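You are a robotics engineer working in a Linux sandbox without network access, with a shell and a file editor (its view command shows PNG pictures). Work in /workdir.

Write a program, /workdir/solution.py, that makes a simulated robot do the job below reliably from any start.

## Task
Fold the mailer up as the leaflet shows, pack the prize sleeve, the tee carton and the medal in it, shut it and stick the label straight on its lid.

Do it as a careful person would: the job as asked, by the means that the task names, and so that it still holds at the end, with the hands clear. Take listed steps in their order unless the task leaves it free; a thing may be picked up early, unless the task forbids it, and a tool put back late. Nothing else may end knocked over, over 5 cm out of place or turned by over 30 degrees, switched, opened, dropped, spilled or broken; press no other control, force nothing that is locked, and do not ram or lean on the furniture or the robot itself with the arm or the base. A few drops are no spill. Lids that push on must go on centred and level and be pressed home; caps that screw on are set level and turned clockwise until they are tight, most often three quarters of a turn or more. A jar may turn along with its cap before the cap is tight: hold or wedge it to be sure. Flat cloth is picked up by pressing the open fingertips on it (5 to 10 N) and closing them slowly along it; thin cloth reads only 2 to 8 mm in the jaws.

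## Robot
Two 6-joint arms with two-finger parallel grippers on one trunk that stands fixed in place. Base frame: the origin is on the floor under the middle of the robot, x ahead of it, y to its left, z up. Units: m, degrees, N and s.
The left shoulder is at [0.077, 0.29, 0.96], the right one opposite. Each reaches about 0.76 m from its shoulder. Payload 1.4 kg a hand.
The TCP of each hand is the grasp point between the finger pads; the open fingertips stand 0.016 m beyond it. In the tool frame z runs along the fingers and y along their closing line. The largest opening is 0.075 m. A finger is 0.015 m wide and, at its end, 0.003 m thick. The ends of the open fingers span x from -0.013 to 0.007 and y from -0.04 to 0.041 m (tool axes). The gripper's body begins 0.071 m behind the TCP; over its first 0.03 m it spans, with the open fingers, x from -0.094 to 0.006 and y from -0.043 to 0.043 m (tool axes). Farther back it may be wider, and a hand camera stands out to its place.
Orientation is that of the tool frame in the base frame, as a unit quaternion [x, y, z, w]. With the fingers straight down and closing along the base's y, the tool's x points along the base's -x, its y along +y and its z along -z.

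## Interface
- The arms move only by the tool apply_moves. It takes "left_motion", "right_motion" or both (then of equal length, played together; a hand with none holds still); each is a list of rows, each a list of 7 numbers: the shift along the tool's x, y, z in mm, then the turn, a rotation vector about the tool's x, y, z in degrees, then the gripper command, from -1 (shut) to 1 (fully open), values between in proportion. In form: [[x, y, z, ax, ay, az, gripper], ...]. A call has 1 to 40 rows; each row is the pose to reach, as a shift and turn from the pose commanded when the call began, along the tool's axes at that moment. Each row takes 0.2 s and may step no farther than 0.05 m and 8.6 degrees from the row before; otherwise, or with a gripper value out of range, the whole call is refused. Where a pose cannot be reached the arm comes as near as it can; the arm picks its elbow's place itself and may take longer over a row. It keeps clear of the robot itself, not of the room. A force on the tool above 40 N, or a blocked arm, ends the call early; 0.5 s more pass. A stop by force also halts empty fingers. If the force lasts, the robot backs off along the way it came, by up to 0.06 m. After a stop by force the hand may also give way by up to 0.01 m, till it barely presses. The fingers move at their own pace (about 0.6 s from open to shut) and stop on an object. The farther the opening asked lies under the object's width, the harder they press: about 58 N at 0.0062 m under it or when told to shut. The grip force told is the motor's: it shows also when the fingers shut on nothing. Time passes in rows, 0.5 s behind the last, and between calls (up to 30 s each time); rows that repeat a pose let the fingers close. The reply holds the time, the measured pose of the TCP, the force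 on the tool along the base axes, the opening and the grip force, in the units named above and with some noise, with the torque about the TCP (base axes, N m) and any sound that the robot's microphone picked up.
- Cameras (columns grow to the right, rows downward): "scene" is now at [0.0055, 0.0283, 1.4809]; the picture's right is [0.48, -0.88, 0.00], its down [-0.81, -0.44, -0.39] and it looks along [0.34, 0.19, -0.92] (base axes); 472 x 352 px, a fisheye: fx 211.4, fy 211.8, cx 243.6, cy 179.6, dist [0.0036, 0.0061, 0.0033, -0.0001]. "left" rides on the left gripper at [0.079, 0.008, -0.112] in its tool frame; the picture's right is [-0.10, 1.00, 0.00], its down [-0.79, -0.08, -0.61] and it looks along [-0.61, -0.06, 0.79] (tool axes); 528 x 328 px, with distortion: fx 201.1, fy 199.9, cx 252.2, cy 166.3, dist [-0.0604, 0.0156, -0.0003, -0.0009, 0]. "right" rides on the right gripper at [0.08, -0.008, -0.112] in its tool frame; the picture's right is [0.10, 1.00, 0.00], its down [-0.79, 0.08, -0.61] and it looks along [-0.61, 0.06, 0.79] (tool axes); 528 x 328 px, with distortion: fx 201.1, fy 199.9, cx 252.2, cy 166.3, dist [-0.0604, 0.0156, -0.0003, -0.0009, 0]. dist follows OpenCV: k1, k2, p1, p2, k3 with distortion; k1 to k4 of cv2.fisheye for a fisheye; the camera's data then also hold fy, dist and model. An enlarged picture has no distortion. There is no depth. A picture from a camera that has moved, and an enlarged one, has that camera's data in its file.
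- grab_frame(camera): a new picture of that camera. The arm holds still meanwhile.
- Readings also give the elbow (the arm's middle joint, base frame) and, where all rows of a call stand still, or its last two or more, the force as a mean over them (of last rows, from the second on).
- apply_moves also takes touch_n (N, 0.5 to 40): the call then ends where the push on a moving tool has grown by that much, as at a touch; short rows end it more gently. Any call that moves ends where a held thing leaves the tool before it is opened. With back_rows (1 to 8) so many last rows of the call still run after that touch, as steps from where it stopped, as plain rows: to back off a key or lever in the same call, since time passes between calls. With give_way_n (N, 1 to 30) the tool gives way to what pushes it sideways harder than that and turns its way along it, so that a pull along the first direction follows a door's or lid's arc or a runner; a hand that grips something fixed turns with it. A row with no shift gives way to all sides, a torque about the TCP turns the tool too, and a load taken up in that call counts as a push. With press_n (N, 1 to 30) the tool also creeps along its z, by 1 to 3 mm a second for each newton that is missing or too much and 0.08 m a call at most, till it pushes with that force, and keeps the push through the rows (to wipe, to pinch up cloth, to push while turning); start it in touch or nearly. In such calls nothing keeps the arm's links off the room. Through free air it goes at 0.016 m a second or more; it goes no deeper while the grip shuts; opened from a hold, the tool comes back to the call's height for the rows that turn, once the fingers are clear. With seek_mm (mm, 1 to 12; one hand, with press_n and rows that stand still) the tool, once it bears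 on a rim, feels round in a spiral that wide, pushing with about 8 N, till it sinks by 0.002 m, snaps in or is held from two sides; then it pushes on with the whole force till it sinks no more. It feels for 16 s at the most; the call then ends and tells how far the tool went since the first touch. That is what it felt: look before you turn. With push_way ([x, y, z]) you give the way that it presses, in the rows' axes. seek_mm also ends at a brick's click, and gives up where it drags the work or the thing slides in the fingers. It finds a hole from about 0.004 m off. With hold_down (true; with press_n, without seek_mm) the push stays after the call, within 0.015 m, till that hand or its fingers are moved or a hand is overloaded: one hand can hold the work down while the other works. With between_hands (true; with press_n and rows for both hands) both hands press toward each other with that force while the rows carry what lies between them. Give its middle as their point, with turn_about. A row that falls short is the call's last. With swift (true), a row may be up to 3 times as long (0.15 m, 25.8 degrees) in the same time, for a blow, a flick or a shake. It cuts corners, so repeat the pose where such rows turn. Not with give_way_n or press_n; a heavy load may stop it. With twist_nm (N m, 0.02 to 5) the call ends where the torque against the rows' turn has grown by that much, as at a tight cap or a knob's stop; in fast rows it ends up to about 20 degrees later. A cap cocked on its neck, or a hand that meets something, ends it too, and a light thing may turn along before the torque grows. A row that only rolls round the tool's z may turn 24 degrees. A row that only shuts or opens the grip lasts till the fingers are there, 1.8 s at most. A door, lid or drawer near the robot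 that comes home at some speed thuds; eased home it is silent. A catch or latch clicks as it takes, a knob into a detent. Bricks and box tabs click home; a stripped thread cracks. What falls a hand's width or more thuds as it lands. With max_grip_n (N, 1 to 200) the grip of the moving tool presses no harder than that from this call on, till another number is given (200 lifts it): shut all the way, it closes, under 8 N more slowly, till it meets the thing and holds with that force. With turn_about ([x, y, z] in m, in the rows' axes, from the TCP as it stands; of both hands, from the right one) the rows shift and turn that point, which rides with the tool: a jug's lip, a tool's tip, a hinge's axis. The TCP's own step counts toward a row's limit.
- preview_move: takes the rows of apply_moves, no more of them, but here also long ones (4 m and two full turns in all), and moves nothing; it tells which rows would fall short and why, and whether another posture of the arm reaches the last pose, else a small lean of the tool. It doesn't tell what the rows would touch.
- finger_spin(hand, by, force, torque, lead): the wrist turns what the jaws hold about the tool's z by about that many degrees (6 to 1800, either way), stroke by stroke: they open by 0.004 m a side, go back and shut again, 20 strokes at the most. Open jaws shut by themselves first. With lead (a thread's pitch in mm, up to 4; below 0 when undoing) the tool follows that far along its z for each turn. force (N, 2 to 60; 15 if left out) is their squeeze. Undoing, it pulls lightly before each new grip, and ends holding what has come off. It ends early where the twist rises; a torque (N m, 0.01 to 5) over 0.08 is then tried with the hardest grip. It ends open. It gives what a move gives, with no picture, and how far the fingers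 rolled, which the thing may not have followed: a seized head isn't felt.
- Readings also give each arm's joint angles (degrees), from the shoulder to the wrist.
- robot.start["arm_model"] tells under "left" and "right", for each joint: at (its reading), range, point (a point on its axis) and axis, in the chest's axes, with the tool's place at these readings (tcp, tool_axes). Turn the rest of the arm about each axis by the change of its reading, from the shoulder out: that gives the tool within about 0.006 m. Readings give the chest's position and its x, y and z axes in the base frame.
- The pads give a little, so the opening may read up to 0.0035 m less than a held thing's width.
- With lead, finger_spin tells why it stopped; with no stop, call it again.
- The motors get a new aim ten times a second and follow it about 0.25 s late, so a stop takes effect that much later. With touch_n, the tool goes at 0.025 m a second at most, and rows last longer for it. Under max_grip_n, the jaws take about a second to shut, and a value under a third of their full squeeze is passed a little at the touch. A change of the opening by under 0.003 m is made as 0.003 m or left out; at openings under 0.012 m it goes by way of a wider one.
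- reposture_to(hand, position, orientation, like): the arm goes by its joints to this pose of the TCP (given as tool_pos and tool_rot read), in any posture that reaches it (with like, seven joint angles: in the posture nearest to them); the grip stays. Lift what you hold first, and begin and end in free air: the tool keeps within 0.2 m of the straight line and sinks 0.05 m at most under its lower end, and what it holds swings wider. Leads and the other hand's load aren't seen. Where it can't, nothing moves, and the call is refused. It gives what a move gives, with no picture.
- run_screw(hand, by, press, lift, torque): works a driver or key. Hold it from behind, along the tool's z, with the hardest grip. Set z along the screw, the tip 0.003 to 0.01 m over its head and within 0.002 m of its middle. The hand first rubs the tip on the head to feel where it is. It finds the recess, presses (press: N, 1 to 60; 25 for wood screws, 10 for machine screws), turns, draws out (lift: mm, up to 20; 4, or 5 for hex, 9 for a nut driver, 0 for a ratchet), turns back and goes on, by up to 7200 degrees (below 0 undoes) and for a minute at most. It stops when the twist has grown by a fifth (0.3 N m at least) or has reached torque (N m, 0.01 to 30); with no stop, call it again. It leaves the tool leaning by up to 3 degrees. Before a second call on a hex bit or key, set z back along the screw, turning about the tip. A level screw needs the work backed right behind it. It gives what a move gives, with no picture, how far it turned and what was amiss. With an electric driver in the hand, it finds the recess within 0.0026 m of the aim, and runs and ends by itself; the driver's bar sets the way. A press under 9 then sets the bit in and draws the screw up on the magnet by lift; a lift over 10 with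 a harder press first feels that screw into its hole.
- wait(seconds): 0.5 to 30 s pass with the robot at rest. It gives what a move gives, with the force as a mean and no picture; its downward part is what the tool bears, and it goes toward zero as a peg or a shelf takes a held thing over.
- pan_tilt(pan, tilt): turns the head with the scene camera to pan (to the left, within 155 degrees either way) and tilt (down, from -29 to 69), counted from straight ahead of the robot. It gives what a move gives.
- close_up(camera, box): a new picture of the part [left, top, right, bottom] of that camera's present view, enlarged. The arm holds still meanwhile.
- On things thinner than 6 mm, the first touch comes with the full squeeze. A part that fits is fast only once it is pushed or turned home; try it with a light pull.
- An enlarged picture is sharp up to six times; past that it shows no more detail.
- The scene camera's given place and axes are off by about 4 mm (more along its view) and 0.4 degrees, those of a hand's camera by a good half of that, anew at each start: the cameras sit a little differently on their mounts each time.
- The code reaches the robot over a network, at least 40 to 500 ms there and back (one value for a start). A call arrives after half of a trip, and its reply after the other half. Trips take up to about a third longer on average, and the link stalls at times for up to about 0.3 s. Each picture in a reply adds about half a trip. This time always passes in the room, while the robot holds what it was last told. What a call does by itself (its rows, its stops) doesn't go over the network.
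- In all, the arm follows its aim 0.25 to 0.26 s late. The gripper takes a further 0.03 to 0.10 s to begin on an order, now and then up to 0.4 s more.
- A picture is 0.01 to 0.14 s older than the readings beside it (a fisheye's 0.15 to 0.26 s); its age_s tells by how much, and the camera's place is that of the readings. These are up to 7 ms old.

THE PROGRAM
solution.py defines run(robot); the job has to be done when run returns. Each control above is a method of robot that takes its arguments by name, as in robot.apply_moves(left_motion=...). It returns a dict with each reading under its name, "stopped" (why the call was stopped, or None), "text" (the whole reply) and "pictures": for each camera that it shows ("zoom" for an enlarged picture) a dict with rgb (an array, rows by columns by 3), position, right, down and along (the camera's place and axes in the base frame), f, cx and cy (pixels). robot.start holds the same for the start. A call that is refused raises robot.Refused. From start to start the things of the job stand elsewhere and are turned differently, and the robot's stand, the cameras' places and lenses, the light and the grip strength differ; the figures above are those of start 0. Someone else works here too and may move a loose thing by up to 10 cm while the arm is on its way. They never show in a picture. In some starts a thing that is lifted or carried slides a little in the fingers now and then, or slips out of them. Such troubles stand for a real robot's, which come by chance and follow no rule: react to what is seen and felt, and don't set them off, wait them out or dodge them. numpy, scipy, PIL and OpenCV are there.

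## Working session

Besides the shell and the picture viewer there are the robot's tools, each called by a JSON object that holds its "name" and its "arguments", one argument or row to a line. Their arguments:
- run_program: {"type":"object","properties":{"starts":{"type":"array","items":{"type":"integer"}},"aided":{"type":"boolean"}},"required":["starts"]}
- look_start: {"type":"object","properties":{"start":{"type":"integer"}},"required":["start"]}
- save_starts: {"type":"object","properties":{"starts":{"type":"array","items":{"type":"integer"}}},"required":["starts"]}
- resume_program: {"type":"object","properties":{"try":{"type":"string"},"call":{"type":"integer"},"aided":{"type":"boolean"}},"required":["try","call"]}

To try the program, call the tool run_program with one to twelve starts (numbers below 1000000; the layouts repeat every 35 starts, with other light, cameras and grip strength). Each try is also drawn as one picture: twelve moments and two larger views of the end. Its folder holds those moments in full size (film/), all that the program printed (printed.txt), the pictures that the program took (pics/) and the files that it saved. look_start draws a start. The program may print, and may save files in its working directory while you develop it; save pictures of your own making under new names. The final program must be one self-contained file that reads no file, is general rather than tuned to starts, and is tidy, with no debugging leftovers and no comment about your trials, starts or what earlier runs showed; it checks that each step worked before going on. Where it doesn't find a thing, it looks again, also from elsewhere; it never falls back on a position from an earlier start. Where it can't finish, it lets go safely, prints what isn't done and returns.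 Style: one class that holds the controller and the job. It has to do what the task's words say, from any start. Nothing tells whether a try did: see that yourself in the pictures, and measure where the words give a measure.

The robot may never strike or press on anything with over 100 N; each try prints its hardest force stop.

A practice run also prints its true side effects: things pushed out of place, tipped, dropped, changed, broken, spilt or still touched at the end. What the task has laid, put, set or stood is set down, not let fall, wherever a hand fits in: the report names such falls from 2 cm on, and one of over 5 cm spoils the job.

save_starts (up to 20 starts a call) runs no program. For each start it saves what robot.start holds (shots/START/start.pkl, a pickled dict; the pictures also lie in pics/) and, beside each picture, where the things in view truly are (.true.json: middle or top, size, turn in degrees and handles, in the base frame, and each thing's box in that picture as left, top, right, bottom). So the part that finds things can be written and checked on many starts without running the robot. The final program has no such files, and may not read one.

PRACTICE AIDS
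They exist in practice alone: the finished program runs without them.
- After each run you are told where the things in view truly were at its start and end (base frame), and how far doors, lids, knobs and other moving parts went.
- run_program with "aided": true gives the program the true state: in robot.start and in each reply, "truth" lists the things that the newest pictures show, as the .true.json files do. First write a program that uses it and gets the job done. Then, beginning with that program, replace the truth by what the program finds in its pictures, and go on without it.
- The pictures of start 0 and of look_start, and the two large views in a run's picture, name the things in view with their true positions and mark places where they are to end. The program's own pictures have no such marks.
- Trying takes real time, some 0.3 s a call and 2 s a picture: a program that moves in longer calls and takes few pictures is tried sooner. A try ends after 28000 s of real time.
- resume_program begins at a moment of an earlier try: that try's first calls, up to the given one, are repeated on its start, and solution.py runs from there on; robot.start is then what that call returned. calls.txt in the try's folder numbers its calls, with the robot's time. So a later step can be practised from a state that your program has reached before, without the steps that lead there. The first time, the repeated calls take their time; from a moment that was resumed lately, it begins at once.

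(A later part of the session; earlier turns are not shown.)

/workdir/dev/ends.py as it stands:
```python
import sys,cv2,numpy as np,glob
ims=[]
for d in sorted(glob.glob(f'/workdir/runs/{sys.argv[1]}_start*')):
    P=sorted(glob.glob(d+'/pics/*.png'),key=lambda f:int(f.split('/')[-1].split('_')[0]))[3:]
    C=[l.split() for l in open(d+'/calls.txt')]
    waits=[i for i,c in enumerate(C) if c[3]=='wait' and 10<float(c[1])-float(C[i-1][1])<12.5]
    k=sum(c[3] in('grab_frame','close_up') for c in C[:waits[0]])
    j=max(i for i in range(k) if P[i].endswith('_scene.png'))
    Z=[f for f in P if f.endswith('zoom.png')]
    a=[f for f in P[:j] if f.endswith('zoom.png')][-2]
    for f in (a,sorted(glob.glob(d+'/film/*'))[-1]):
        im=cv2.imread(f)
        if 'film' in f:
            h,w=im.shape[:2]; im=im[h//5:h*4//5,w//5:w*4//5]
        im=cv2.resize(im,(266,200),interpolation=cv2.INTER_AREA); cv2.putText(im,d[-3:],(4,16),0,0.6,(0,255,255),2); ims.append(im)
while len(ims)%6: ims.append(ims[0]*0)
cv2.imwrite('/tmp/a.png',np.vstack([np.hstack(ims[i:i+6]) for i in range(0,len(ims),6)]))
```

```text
start 389: the program ran to its end; ended at 1293 s after 535 calls; force stops 0; side effects: none; picture: runs/147_start389/film.png
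truly, at the start (base frame, m): mailer middle [0.458, 0.077, 0.741], turned -84.0 degrees; prize sleeve middle [0.502, 0.413, 0.761], turned -88.0 degrees; mailer inside top [0.462, 0.077, 0.743], turned -84.0 degrees; tee carton middle [0.37, 0.348, 0.749], turned -21.0 degrees; medal middle [0.412, -0.292, 0.749], turned -82.0 degrees; label middle [0.573, -0.186, 0.804], turned -121.0 degrees; mailer right front ear middle [0.393, -0.031, 0.741], turned to -0.0 degrees (shut 90.0, open 0.0); mailer left front ear middle [0.372, 0.17, 0.741], turned to -0.0 degrees (shut 90.0, open 0.0); mailer right wall top middle [0.472, -0.066, 0.741], turned to -0.0 degrees (shut 90.0, open 0.0); mailer right outer wall middle [0.469, -0.034, 0.741], turned to -0.0 degrees (shut 90.0, open 0.0); mailer right inner wall middle [0.476, -0.097, 0.741], turned to -0.0 degrees (shut 90.0, open 0.0); mailer front wall middle [0.381, 0.069, 0.741], turned to 0.0 degrees (shut 90.0, open 0.0); mailer left wall top middle [0.443, 0.22, 0.741], turned to -0.0 degrees (shut 90.0, open 0.0); mailer left inner wall middle [0.44, 0.251, 0.741], turned to -0.0 degrees (shut 90.0, open 0.0); mailer left outer wall middle [0.446, 0.188, 0.741], turned to -0.0 degrees (shut 90.0, open 0.0); mailer right back ear middle [0.544, -0.016, 0.741], turned to 0.0 degrees (shut 90.0, open 0.0)
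truly, at the end (base frame, m): mailer middle [0.41, 0.02, 0.741], turned -86.0 degrees; prize sleeve middle [0.409, 0.058, 0.764], turned -176.0 degrees; tee carton middle [0.416, -0.004, 0.752], turned 4.0 degrees; label middle [0.413, 0.001, 0.798], turned -86.0 degrees; mailer left wall top middle [0.404, 0.1, 0.798], turned to 94.7 degrees (shut 90.0, open 0.0); mailer left front ear middle [0.376, 0.098, 0.769], turned to 89.4 degrees (shut 90.0, open 0.0); mailer left outer wall middle [0.404, 0.103, 0.77], turned to 89.5 degrees (shut 90.0, open 0.0); mailer left inner wall middle [0.405, 0.096, 0.77], turned to 84.5 degrees (shut 90.0, open 0.0); mailer left lid wing middle [0.406, 0.092, 0.776], turned to 88.9 degrees (shut 90.0, open 0.0)
truly, parts that move: mailer right front ear turns from 90 (shut) to 0 (open) degrees: -0 at the start, -26.3 to 144.8 on the way, 89.4 at the end; mailer left front ear turns from 90 (shut) to 0 (open) degrees: -0 at the start, -26.3 to 144.8 on the way, 89.4 at the end; mailer right wall top turns from 90 (shut) to 0 (open) degrees: -0 at the start, -0.2 to 103.4 on the way, 94.7 at the end; mailer right outer wall turns from 90 (shut) to 0 (open) degrees: -0 at the start, -0.4 to 90.4 on the way, 89.5 at the end; mailer right inner wall turns from 90 (shut) to 0 (open) degrees: -0 at the start, -0 to 104.1 on the way, 84.5 at the end; mailer front wall turns from 90 (shut) to 0 (open) degrees: 0 at the start, 0 to 147.5 on the way, 89.1 at the end; mailer left wall top turns from 90 (shut) to 0 (open) degrees: -0 at the start, -0 to 98.1 on the way, 94.7 at the end; mailer left inner wall turns from 90 (shut) to 0 (open) degrees: -0 at the start, -0.1 to 109.2 on the way, 84.5 at the end
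The mailer is folded, packed, shut and labelled.

start 390: the program ran to its end; ended at 1152 s after 518 calls; force stops 0; side effects: none; picture: runs/147_start390/film.png
truly, at the start (base frame, m): mailer middle [0.444, -0.029, 0.741], turned -118.0 degrees; prize sleeve middle [0.468, 0.28, 0.761], turned 95.0 degrees; mailer inside top [0.447, -0.03, 0.743], turned -118.0 degrees; tee carton middle [0.581, 0.204, 0.749], turned 141.0 degrees; medal middle [0.439, -0.367, 0.749], turned 32.0 degrees; label middle [0.519, -0.357, 0.804], turned -74.0 degrees; mailer front wall middle [0.375, 0.007, 0.741], turned to 0.0 degrees (shut 90.0, open 0.0); mailer left front ear middle [0.423, 0.096, 0.741], turned to -0.0 degrees (shut 90.0, open 0.0); mailer right front ear middle [0.329, -0.083, 0.741], turned to -0.0 degrees (shut 90.0, open 0.0); mailer left outer wall middle [0.496, 0.071, 0.741], turned to -0.0 degrees (shut 90.0, open 0.0); mailer left wall top middle [0.511, 0.099, 0.741], turned to -0.0 degrees (shut 90.0, open 0.0); mailer right outer wall middle [0.391, -0.128, 0.741], turned to -0.0 degrees (shut 90.0, open 0.0); mailer left inner wall middle [0.525, 0.126, 0.741], turned to -0.0 degrees (shut 90.0, open 0.0); mailer right wall top middle [0.377, -0.156, 0.741], turned to -0.0 degrees (shut 90.0, open 0.0); label block middle [0.546, -0.349, 0.772], turned -74.0 degrees; mailer right inner wall middle [0.362, -0.183, 0.741], turned to -0.0 degrees (shut 90.0, open 0.0)
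truly, at the end (base frame, m): mailer middle [0.405, 0.017, 0.741], turned -93.0 degrees; prize sleeve middle [0.409, 0.055, 0.764], turned 175.0 degrees; tee carton middle [0.408, -0.006, 0.752], turned 178.0 degrees; label middle [0.408, -0.003, 0.798], turned -93.0 degrees; label block middle [0.545, -0.349, 0.772], turned -74.0 degrees; mailer left wall top middle [0.409, 0.097, 0.798], turned to 94.7 degrees (shut 90.0, open 0.0); mailer left front ear middle [0.381, 0.098, 0.769], turned to 89.4 degrees (shut 90.0, open 0.0); mailer left outer wall middle [0.409, 0.1, 0.77], turned to 89.5 degrees (shut 90.0, open 0.0)
truly, parts that move: mailer front wall turns from 90 (shut) to 0 (open) degrees: 0 at the start, 0 to 147.3 on the way, 89.1 at the end; mailer left front ear turns from 90 (shut) to 0 (open) degrees: -0 at the start, -25.6 to 144.2 on the way, 89.4 at the end; mailer right front ear turns from 90 (shut) to 0 (open) degrees: -0 at the start, -25.6 to 145.8 on the way, 89.4 at the end; mailer left outer wall turns from 90 (shut) to 0 (open) degrees: -0 at the start, -2.9 to 90.4 on the way, 89.5 at the end; mailer left wall top turns from 90 (shut) to 0 (open) degrees: -0 at the start, -0.3 to 98.5 on the way, 94.7 at the end; mailer right outer wall turns from 90 (shut) to 0 (open) degrees: -0 at the start, -0.1 to 90.4 on the way, 89.5 at the end; mailer left inner wall turns from 90 (shut) to 0 (open) degrees: -0 at the start, -0 to 110.2 on the way, 84.5 at the end; mailer right wall top turns from 90 (shut) to 0 (open) degrees: -0 at the start, -0.2 to 101.2 on the way, 94.7 at the end
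The mailer is folded, packed, shut and labelled.

start 391: the program ran to its end; ended at 1128 s after 508 calls; force stops 0; side effects: none; picture: runs/147_start391/film.png
truly, at the start (base frame, m): mailer middle [0.338, -0.056, 0.741], turned -104.0 degrees; prize sleeve middle [0.489, 0.182, 0.761], turned 120.0 degrees; mailer inside top [0.342, -0.057, 0.743], turned -104.0 degrees; tee carton middle [0.308, 0.23, 0.749], turned -32.0 degrees; medal middle [0.355, -0.381, 0.749], turned -11.0 degrees; label middle [0.586, -0.265, 0.804], turned -62.0 degrees; mailer right inner wall middle [0.296, -0.226, 0.741], turned to -0.0 degrees (shut 90.0, open 0.0); mailer right wall top middle [0.303, -0.196, 0.741], turned to -0.0 degrees (shut 90.0, open 0.0); mailer left front ear middle [0.289, 0.06, 0.741], turned to -0.0 degrees (shut 90.0, open 0.0); mailer left wall top middle [0.373, 0.083, 0.741], turned to -0.0 degrees (shut 90.0, open 0.0); mailer left outer wall middle [0.366, 0.052, 0.741], turned to -0.0 degrees (shut 90.0, open 0.0); mailer right outer wall middle [0.311, -0.165, 0.741], turned to -0.0 degrees (shut 90.0, open 0.0); mailer left inner wall middle [0.381, 0.113, 0.741], turned to -0.0 degrees (shut 90.0, open 0.0); mailer right back ear middle [0.387, -0.173, 0.741], turned to 0.0 degrees (shut 90.0, open 0.0); mailer right front ear middle [0.24, -0.136, 0.741], turned to -0.0 degrees (shut 90.0, open 0.0); mailer left back ear middle [0.437, 0.023, 0.741], turned to 0.0 degrees (shut 90.0, open 0.0)
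truly, at the end (base frame, m): mailer middle [0.4, 0.017, 0.741], turned -91.0 degrees; prize sleeve middle [0.403, 0.052, 0.764], turned 177.0 degrees; tee carton middle [0.405, -0.007, 0.752], turned -1.0 degrees; label middle [0.404, -0.005, 0.798], turned -91.0 degrees; mailer left wall top middle [0.402, 0.097, 0.798], turned to 94.7 degrees (shut 90.0, open 0.0); mailer left front ear middle [0.374, 0.097, 0.769], turned to 89.4 degrees (shut 90.0, open 0.0); mailer left outer wall middle [0.402, 0.1, 0.77], turned to 89.5 degrees (shut 90.0, open 0.0); mailer left inner wall middle [0.402, 0.093, 0.77], turned to 84.5 degrees (shut 90.0, open 0.0)
truly, parts that move: mailer right inner wall turns from 90 (shut) to 0 (open) degrees: -0 at the start, -0 to 110.5 on the way, 84.5 at the end; mailer right wall top turns from 90 (shut) to 0 (open) degrees: -0 at the start, -0.2 to 99.8 on the way, 94.7 at the end; mailer left front ear turns from 90 (shut) to 0 (open) degrees: -0 at the start, -25.5 to 145.2 on the way, 89.4 at the end; mailer left wall top turns from 90 (shut) to 0 (open) degrees: -0 at the start, -0 to 100.7 on the way, 94.7 at the end; mailer left outer wall turns from 90 (shut) to 0 (open) degrees: -0 at the start, -5.6 to 90.4 on the way, 89.5 at the end; mailer right outer wall turns from 90 (shut) to 0 (open) degrees: -0 at the start, -2 to 90.4 on the way, 89.5 at the end; mailer left inner wall turns from 90 (shut) to 0 (open) degrees: -0 at the start, -0.1 to 107.7 on the way, 84.5 at the end; mailer right back ear turns from 90 (shut) to 0 (open) degrees: 0 at the start, -1.3 to 136 on the way, 89.4 at the end
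The mailer is folded, packed, shut and labelled.

start 392: the program ran to its end; ended at 1249 s after 549 calls; force stops 0; side effects: none; picture: runs/147_start392/film.png
truly, at the start (base frame, m): mailer middle [0.384, -0.1, 0.741], turned -99.0 degrees; prize sleeve middle [0.421, 0.264, 0.761], turned 2.0 degrees; mailer inside top [0.388, -0.101, 0.743], turned -99.0 degrees; tee carton middle [0.637, 0.115, 0.749], turned -128.0 degrees; medal middle [0.36, -0.384, 0.749], turned -53.0 degrees; label middle [0.59, -0.313, 0.804], turned -78.0 degrees; mailer left front ear middle [0.325, 0.012, 0.741], turned to -0.0 degrees (shut 90.0, open 0.0); mailer left wall top middle [0.406, 0.042, 0.741], turned to -0.0 degrees (shut 90.0, open 0.0); mailer left outer wall middle [0.401, 0.011, 0.741], turned to -0.0 degrees (shut 90.0, open 0.0); mailer left inner wall middle [0.411, 0.073, 0.741], turned to -0.0 degrees (shut 90.0, open 0.0); mailer front wall middle [0.308, -0.088, 0.741], turned to 0.0 degrees (shut 90.0, open 0.0); mailer right front ear middle [0.294, -0.188, 0.741], turned to -0.0 degrees (shut 90.0, open 0.0); mailer right outer wall middle [0.367, -0.211, 0.741], turned to -0.0 degrees (shut 90.0, open 0.0); mailer right wall top middle [0.362, -0.242, 0.741], turned to -0.0 degrees (shut 90.0, open 0.0); mailer left back ear middle [0.475, -0.012, 0.741], turned to 0.0 degrees (shut 90.0, open 0.0); mailer right inner wall middle [0.357, -0.273, 0.741], turned to -0.0 degrees (shut 90.0, open 0.0)
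truly, at the end (base frame, m): mailer middle [0.394, -0.013, 0.741], turned -93.0 degrees; prize sleeve middle [0.398, 0.023, 0.764], turned -4.0 degrees; tee carton middle [0.392, -0.037, 0.752], turned 176.0 degrees; label middle [0.395, -0.031, 0.798], turned -94.0 degrees; mailer right wall top middle [0.389, -0.093, 0.798], turned to 94.7 degrees (shut 90.0, open 0.0); mailer right front ear middle [0.361, -0.091, 0.769], turned to 89.4 degrees (shut 90.0, open 0.0); mailer left wall top middle [0.399, 0.067, 0.798], turned to 94.7 degrees (shut 90.0, open 0.0); mailer left front ear middle [0.371, 0.069, 0.769], turned to 89.4 degrees (shut 90.0, open 0.0)
truly, parts that move: mailer left front ear turns from 90 (shut) to 0 (open) degrees: -0 at the start, -26.4 to 145 on the way, 89.4 at the end; mailer left wall top turns from 90 (shut) to 0 (open) degrees: -0 at the start, -0.4 to 98.8 on the way, 94.7 at the end; mailer left outer wall turns from 90 (shut) to 0 (open) degrees: -0 at the start, -2.8 to 90.4 on the way, 89.5 at the end; mailer left inner wall turns from 90 (shut) to 0 (open) degrees: -0 at the start, -0.1 to 109.5 on the way, 84.6 at the end; mailer front wall turns from 90 (shut) to 0 (open) degrees: 0 at the start, 0 to 147.5 on the way, 89.1 at the end; mailer right front ear turns from 90 (shut) to 0 (open) degrees: -0 at the start, -26.4 to 144.2 on the way, 89.4 at the end; mailer right outer wall turns from 90 (shut) to 0 (open) degrees: -0 at the start, -0.5 to 90.4 on the way, 89.5 at the end; mailer right wall top turns from 90 (shut) to 0 (open) degrees: -0 at the start, -0.2 to 98.7 on the way, 94.7 at the end
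The mailer is folded, packed, shut and labelled.

start 415: the program ran to its end; ended at 1338 s after 534 calls; force stops 0; side effects: none; picture: runs/147_start415/film.png
truly, at the start (base frame, m): mailer middle [0.269, 0.039, 0.741], turned -91.0 degrees; prize sleeve middle [0.471, 0.275, 0.761], turned 7.0 degrees; mailer inside top [0.273, 0.039, 0.743], turned -91.0 degrees; tee carton middle [0.309, 0.345, 0.749], turned 149.0 degrees; medal middle [0.26, -0.24, 0.749], turned -134.0 degrees; label middle [0.516, -0.263, 0.804], turned -101.0 degrees; mailer left back ear middle [0.346, 0.139, 0.741], turned to 0.0 degrees (shut 90.0, open 0.0); mailer right wall top middle [0.267, -0.105, 0.741], turned to -0.0 degrees (shut 90.0, open 0.0); mailer right inner wall middle [0.267, -0.136, 0.741], turned to -0.0 degrees (shut 90.0, open 0.0); mailer right back ear middle [0.344, -0.063, 0.741], turned to 0.0 degrees (shut 90.0, open 0.0); mailer right outer wall middle [0.267, -0.073, 0.741], turned to -0.0 degrees (shut 90.0, open 0.0); mailer left wall top middle [0.27, 0.183, 0.741], turned to -0.0 degrees (shut 90.0, open 0.0); mailer left lid wing middle [0.423, 0.13, 0.741], turned to 0.0 degrees (shut 90.0, open 0.0); mailer left outer wall middle [0.27, 0.151, 0.741], turned to -0.0 degrees (shut 90.0, open 0.0); mailer left inner wall middle [0.271, 0.214, 0.741], turned to -0.0 degrees (shut 90.0, open 0.0); mailer right lid wing middle [0.421, -0.055, 0.741], turned to 0.0 degrees (shut 90.0, open 0.0)
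truly, at the end (base frame, m): mailer middle [0.406, 0.022, 0.741], turned -85.0 degrees; prize sleeve middle [0.405, 0.055, 0.764], turned 3.0 degrees; medal middle [0.412, -0.003, 0.77], turned 4.0 degrees; label middle [0.412, 0.005, 0.798], turned -85.0 degrees; label block middle [0.543, -0.268, 0.772], turned -101.0 degrees; mailer left wall top middle [0.399, 0.102, 0.798], turned to 94.7 degrees (shut 90.0, open 0.0); mailer left front ear middle [0.371, 0.099, 0.769], turned to 89.4 degrees (shut 90.0, open 0.0); mailer left outer wall middle [0.399, 0.105, 0.77], turned to 89.5 degrees (shut 90.0, open 0.0); mailer left inner wall middle [0.4, 0.098, 0.77], turned to 84.5 degrees (shut 90.0, open 0.0); mailer left lid wing middle [0.401, 0.094, 0.776], turned to 88.9 degrees (shut 90.0, open 0.0)
truly, parts that move: mailer left back ear turns from 90 (shut) to 0 (open) degrees: 0 at the start, -0.8 to 137.7 on the way, 89.4 at the end; mailer right wall top turns from 90 (shut) to 0 (open) degrees: -0 at the start, -0.2 to 101.9 on the way, 94.7 at the end; mailer right inner wall turns from 90 (shut) to 0 (open) degrees: -0 at the start, -0.2 to 110.7 on the way, 84.5 at the end; mailer right back ear turns from 90 (shut) to 0 (open) degrees: 0 at the start, -1.3 to 134 on the way, 89.4 at the end; mailer right outer wall turns from 90 (shut) to 0 (open) degrees: -0 at the start, -1.6 to 90.4 on the way, 89.5 at the end; mailer left wall top turns from 90 (shut) to 0 (open) degrees: -0 at the start, -0.4 to 98 on the way, 94.7 at the end; mailer left lid wing turns from 90 (shut) to 0 (open) degrees: 0 at the start, -12.5 to 144.7 on the way, 88.9 at the end; mailer left outer wall turns from 90 (shut) to 0 (open) degrees: -0 at the start, -2.8 to 90.4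 on the way, 89.5 at the end
The mailer is folded, packed, shut and labelled.
```

```bash
cd /workdir && md5sum solution.py dev/solution_147.py && wc -l solution.py && python3 dev/ends.py 147 && ls -la /tmp/a.png
```

```text
52ad77c1a97c7cd9ea594722ee69444e  solution.py
52ad77c1a97c7cd9ea594722ee69444e  dev/solution_147.py
1846 solution.py
-rw-r--r-- 1 agent agent 1642508 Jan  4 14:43 /tmp/a.png
```

View /tmp/a.png

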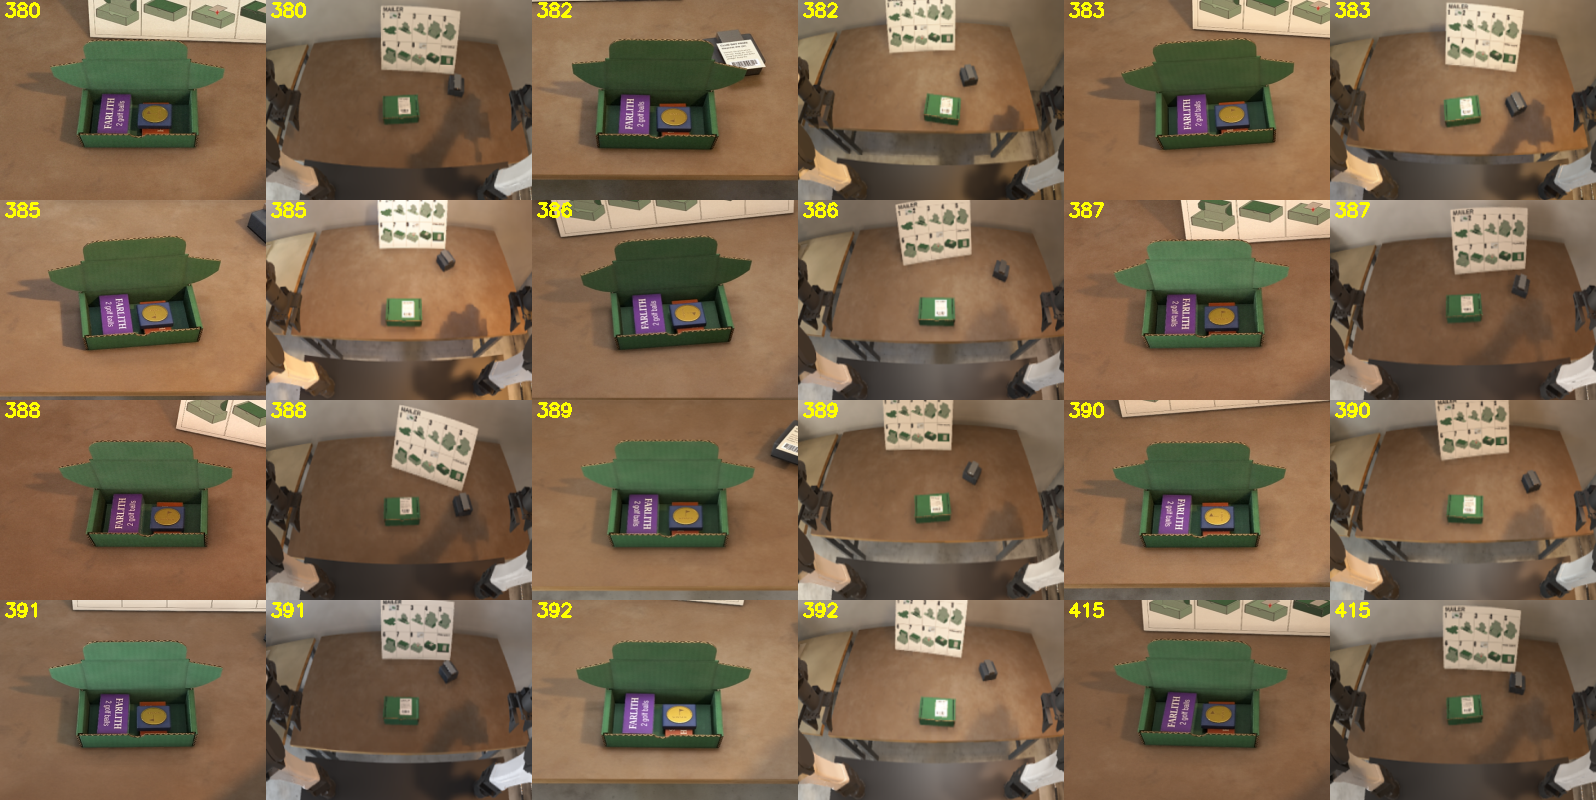

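```bash
cd /workdir && grep -nE "truth|open\(|imwrite|pickle|np\.save|np\.load|debug|TODO|trial|start [0-9]|run [0-9]" solution.py | head -20; echo ---; grep -nE "^(class|def|import|from) " solution.py; echo ---; grep -n "print(" solution.py; echo ---; python3 -m pyflakes solution.py 2>&1 | head; sed -n 1,30p solution.py
```

```text
1657:    def reopen(self, hand='right'):
1686:            self.reopen()
---
7:import re
8:from collections import namedtuple
9:from contextlib import suppress
10:from functools import partial
11:from itertools import product
13:import cv2
14:import numpy as np
15:from scipy.ndimage import binary_fill_holes, distance_transform_edt, map_coordinates
16:from scipy.optimize import lsq_linear
17:from scipy.spatial import cKDTree
18:from scipy.spatial.transform import Rotation
30:def sin(angle):
34:def cos(angle):
38:def atan(y, x):
42:def norm(vectors):
46:def wrap(angle, period=360):
50:def turn(axis, angle):
57:def matrix_of(vector):
61:def vector_of(matrix):
65:def to_world(place, points):
70:def to_local(place, points):
74:def through(keys, step):
95:def forward(hand, q):
107:def inverse(hand, tcp, tool):
125:def reach_margin(hand, tcp, tool):
136:def nearest_joints(hand, tcp, tool, tip):
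147:def arm_points(hand, tcp, tool, push=0):
158:def arms_apart(one, other):
163:def error_basis(hand, q):
179:def hand_spheres(width):
198:def both_halves(half):
225:def crease(panel, hand):
230:def panel_frame(panel, folds):
240:def chain(panel):
245:def folded(panel, angles):
250:def panel_faces(panel):
265:def mailer_solids(place, folds, panels=PANELS):
279:def thing_solids(name, place, base=0, slope=0):
290:def outline_points(solids, pitch=12):
296:def cuboid_distance(place, size, points):
306:def project(camera, points):
323:def top_view(camera, centre, radius, pitch, spheres):
338:def shadow(eye, points):
344:def shrink(image, factor):
348:def disc(view, radius):
352:def colour_map(view, thing):
380:def render(view, solids, coarse):
392:def missing(view, name, place, base=0):
398:def likely_folds(view, colour, place, expected, doubts):
414:def search(view, colour, solids_at, near, yaws, coarse):
425:def sample(view, image, points):
430:def fit(view, colour, solids_for, guess, spread, reaches=(12, 7, 4, 2.5), start=None):
492:def down(newtons):
496:def finger(side, width, x=0):
501:def facing(camera, ahead=0, across=0):
506:def shifted(pose, by=(0, 0, 0), back=0, **changes):
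511:def placed(hand, pose, place):
519:def along(pose_at, keys, step):
524:def astride(grip, angles, push=0):
530:def bending(grip, keys, push=0):
535:def outward(rim):
540:def depth(rim):
544:def pinching(rim, tilt=0, width=75, push=0):
550:def scooping(rim, low=3):
558:def lifting(rim):
562:def straddling(lean):
567:def behind_side(angle):
574:def raising(angle=45):
580:def over_side(x, z, lean, inward, push):
586:def latching(lean):
592:def on_flap(lid, flap, reach, ahead, width, flap_moment, lid_moment, push):
602:def tucking(lid):
612:def under_flap(lid, gap):
618:def on_lid(at, ahead, width, push):
623:def on_prize(name, lean=30):
628:def packing(name, hand):
637:def on_label(tilt, across, y=-23, z=0):
678:def stations():
707:class MailerJob:
1845:def run(robot):
---
1840:                print(f'Gave up {name}: {trouble}. Not done: {", ".join(list(steps)[index:])}.')
1842:        print(', but '.join(['The mailer is folded, packed, shut and labelled', *self.flaws]) + '.')
---
python3.13: No module named pyflakes
"""Fold up the mailer, pack the three prizes, shut the lid and stick the label on it.

Lengths are in mm and angles in degrees; world axes are the base's, with z counted from the table top.
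A place is (x, y, yaw) on the table. Hand poses are given in the frame of a place as the right hand needs
them, and are mirrored in x for the left hand.
"""
import re
from collections import namedtuple
from contextlib import suppress
from functools import partial
from itertools import product

import cv2
import numpy as np
from scipy.ndimage import binary_fill_holes, distance_transform_edt, map_coordinates
from scipy.optimize import lsq_linear
from scipy.spatial import cKDTree
from scipy.spatial.transform import Rotation

HANDS = ('left', 'right')
SIDE = {'left': -1, 'right': 1}
OTHER = {'left': 'right', 'right': 'left'}
X, Y, Z = np.eye(3)
TABLE = 740 * Z
MIDDLE = 480 * X  # of the arms' working range


# ---------------------------------------------------------------- geometry

def sin(angle):
```

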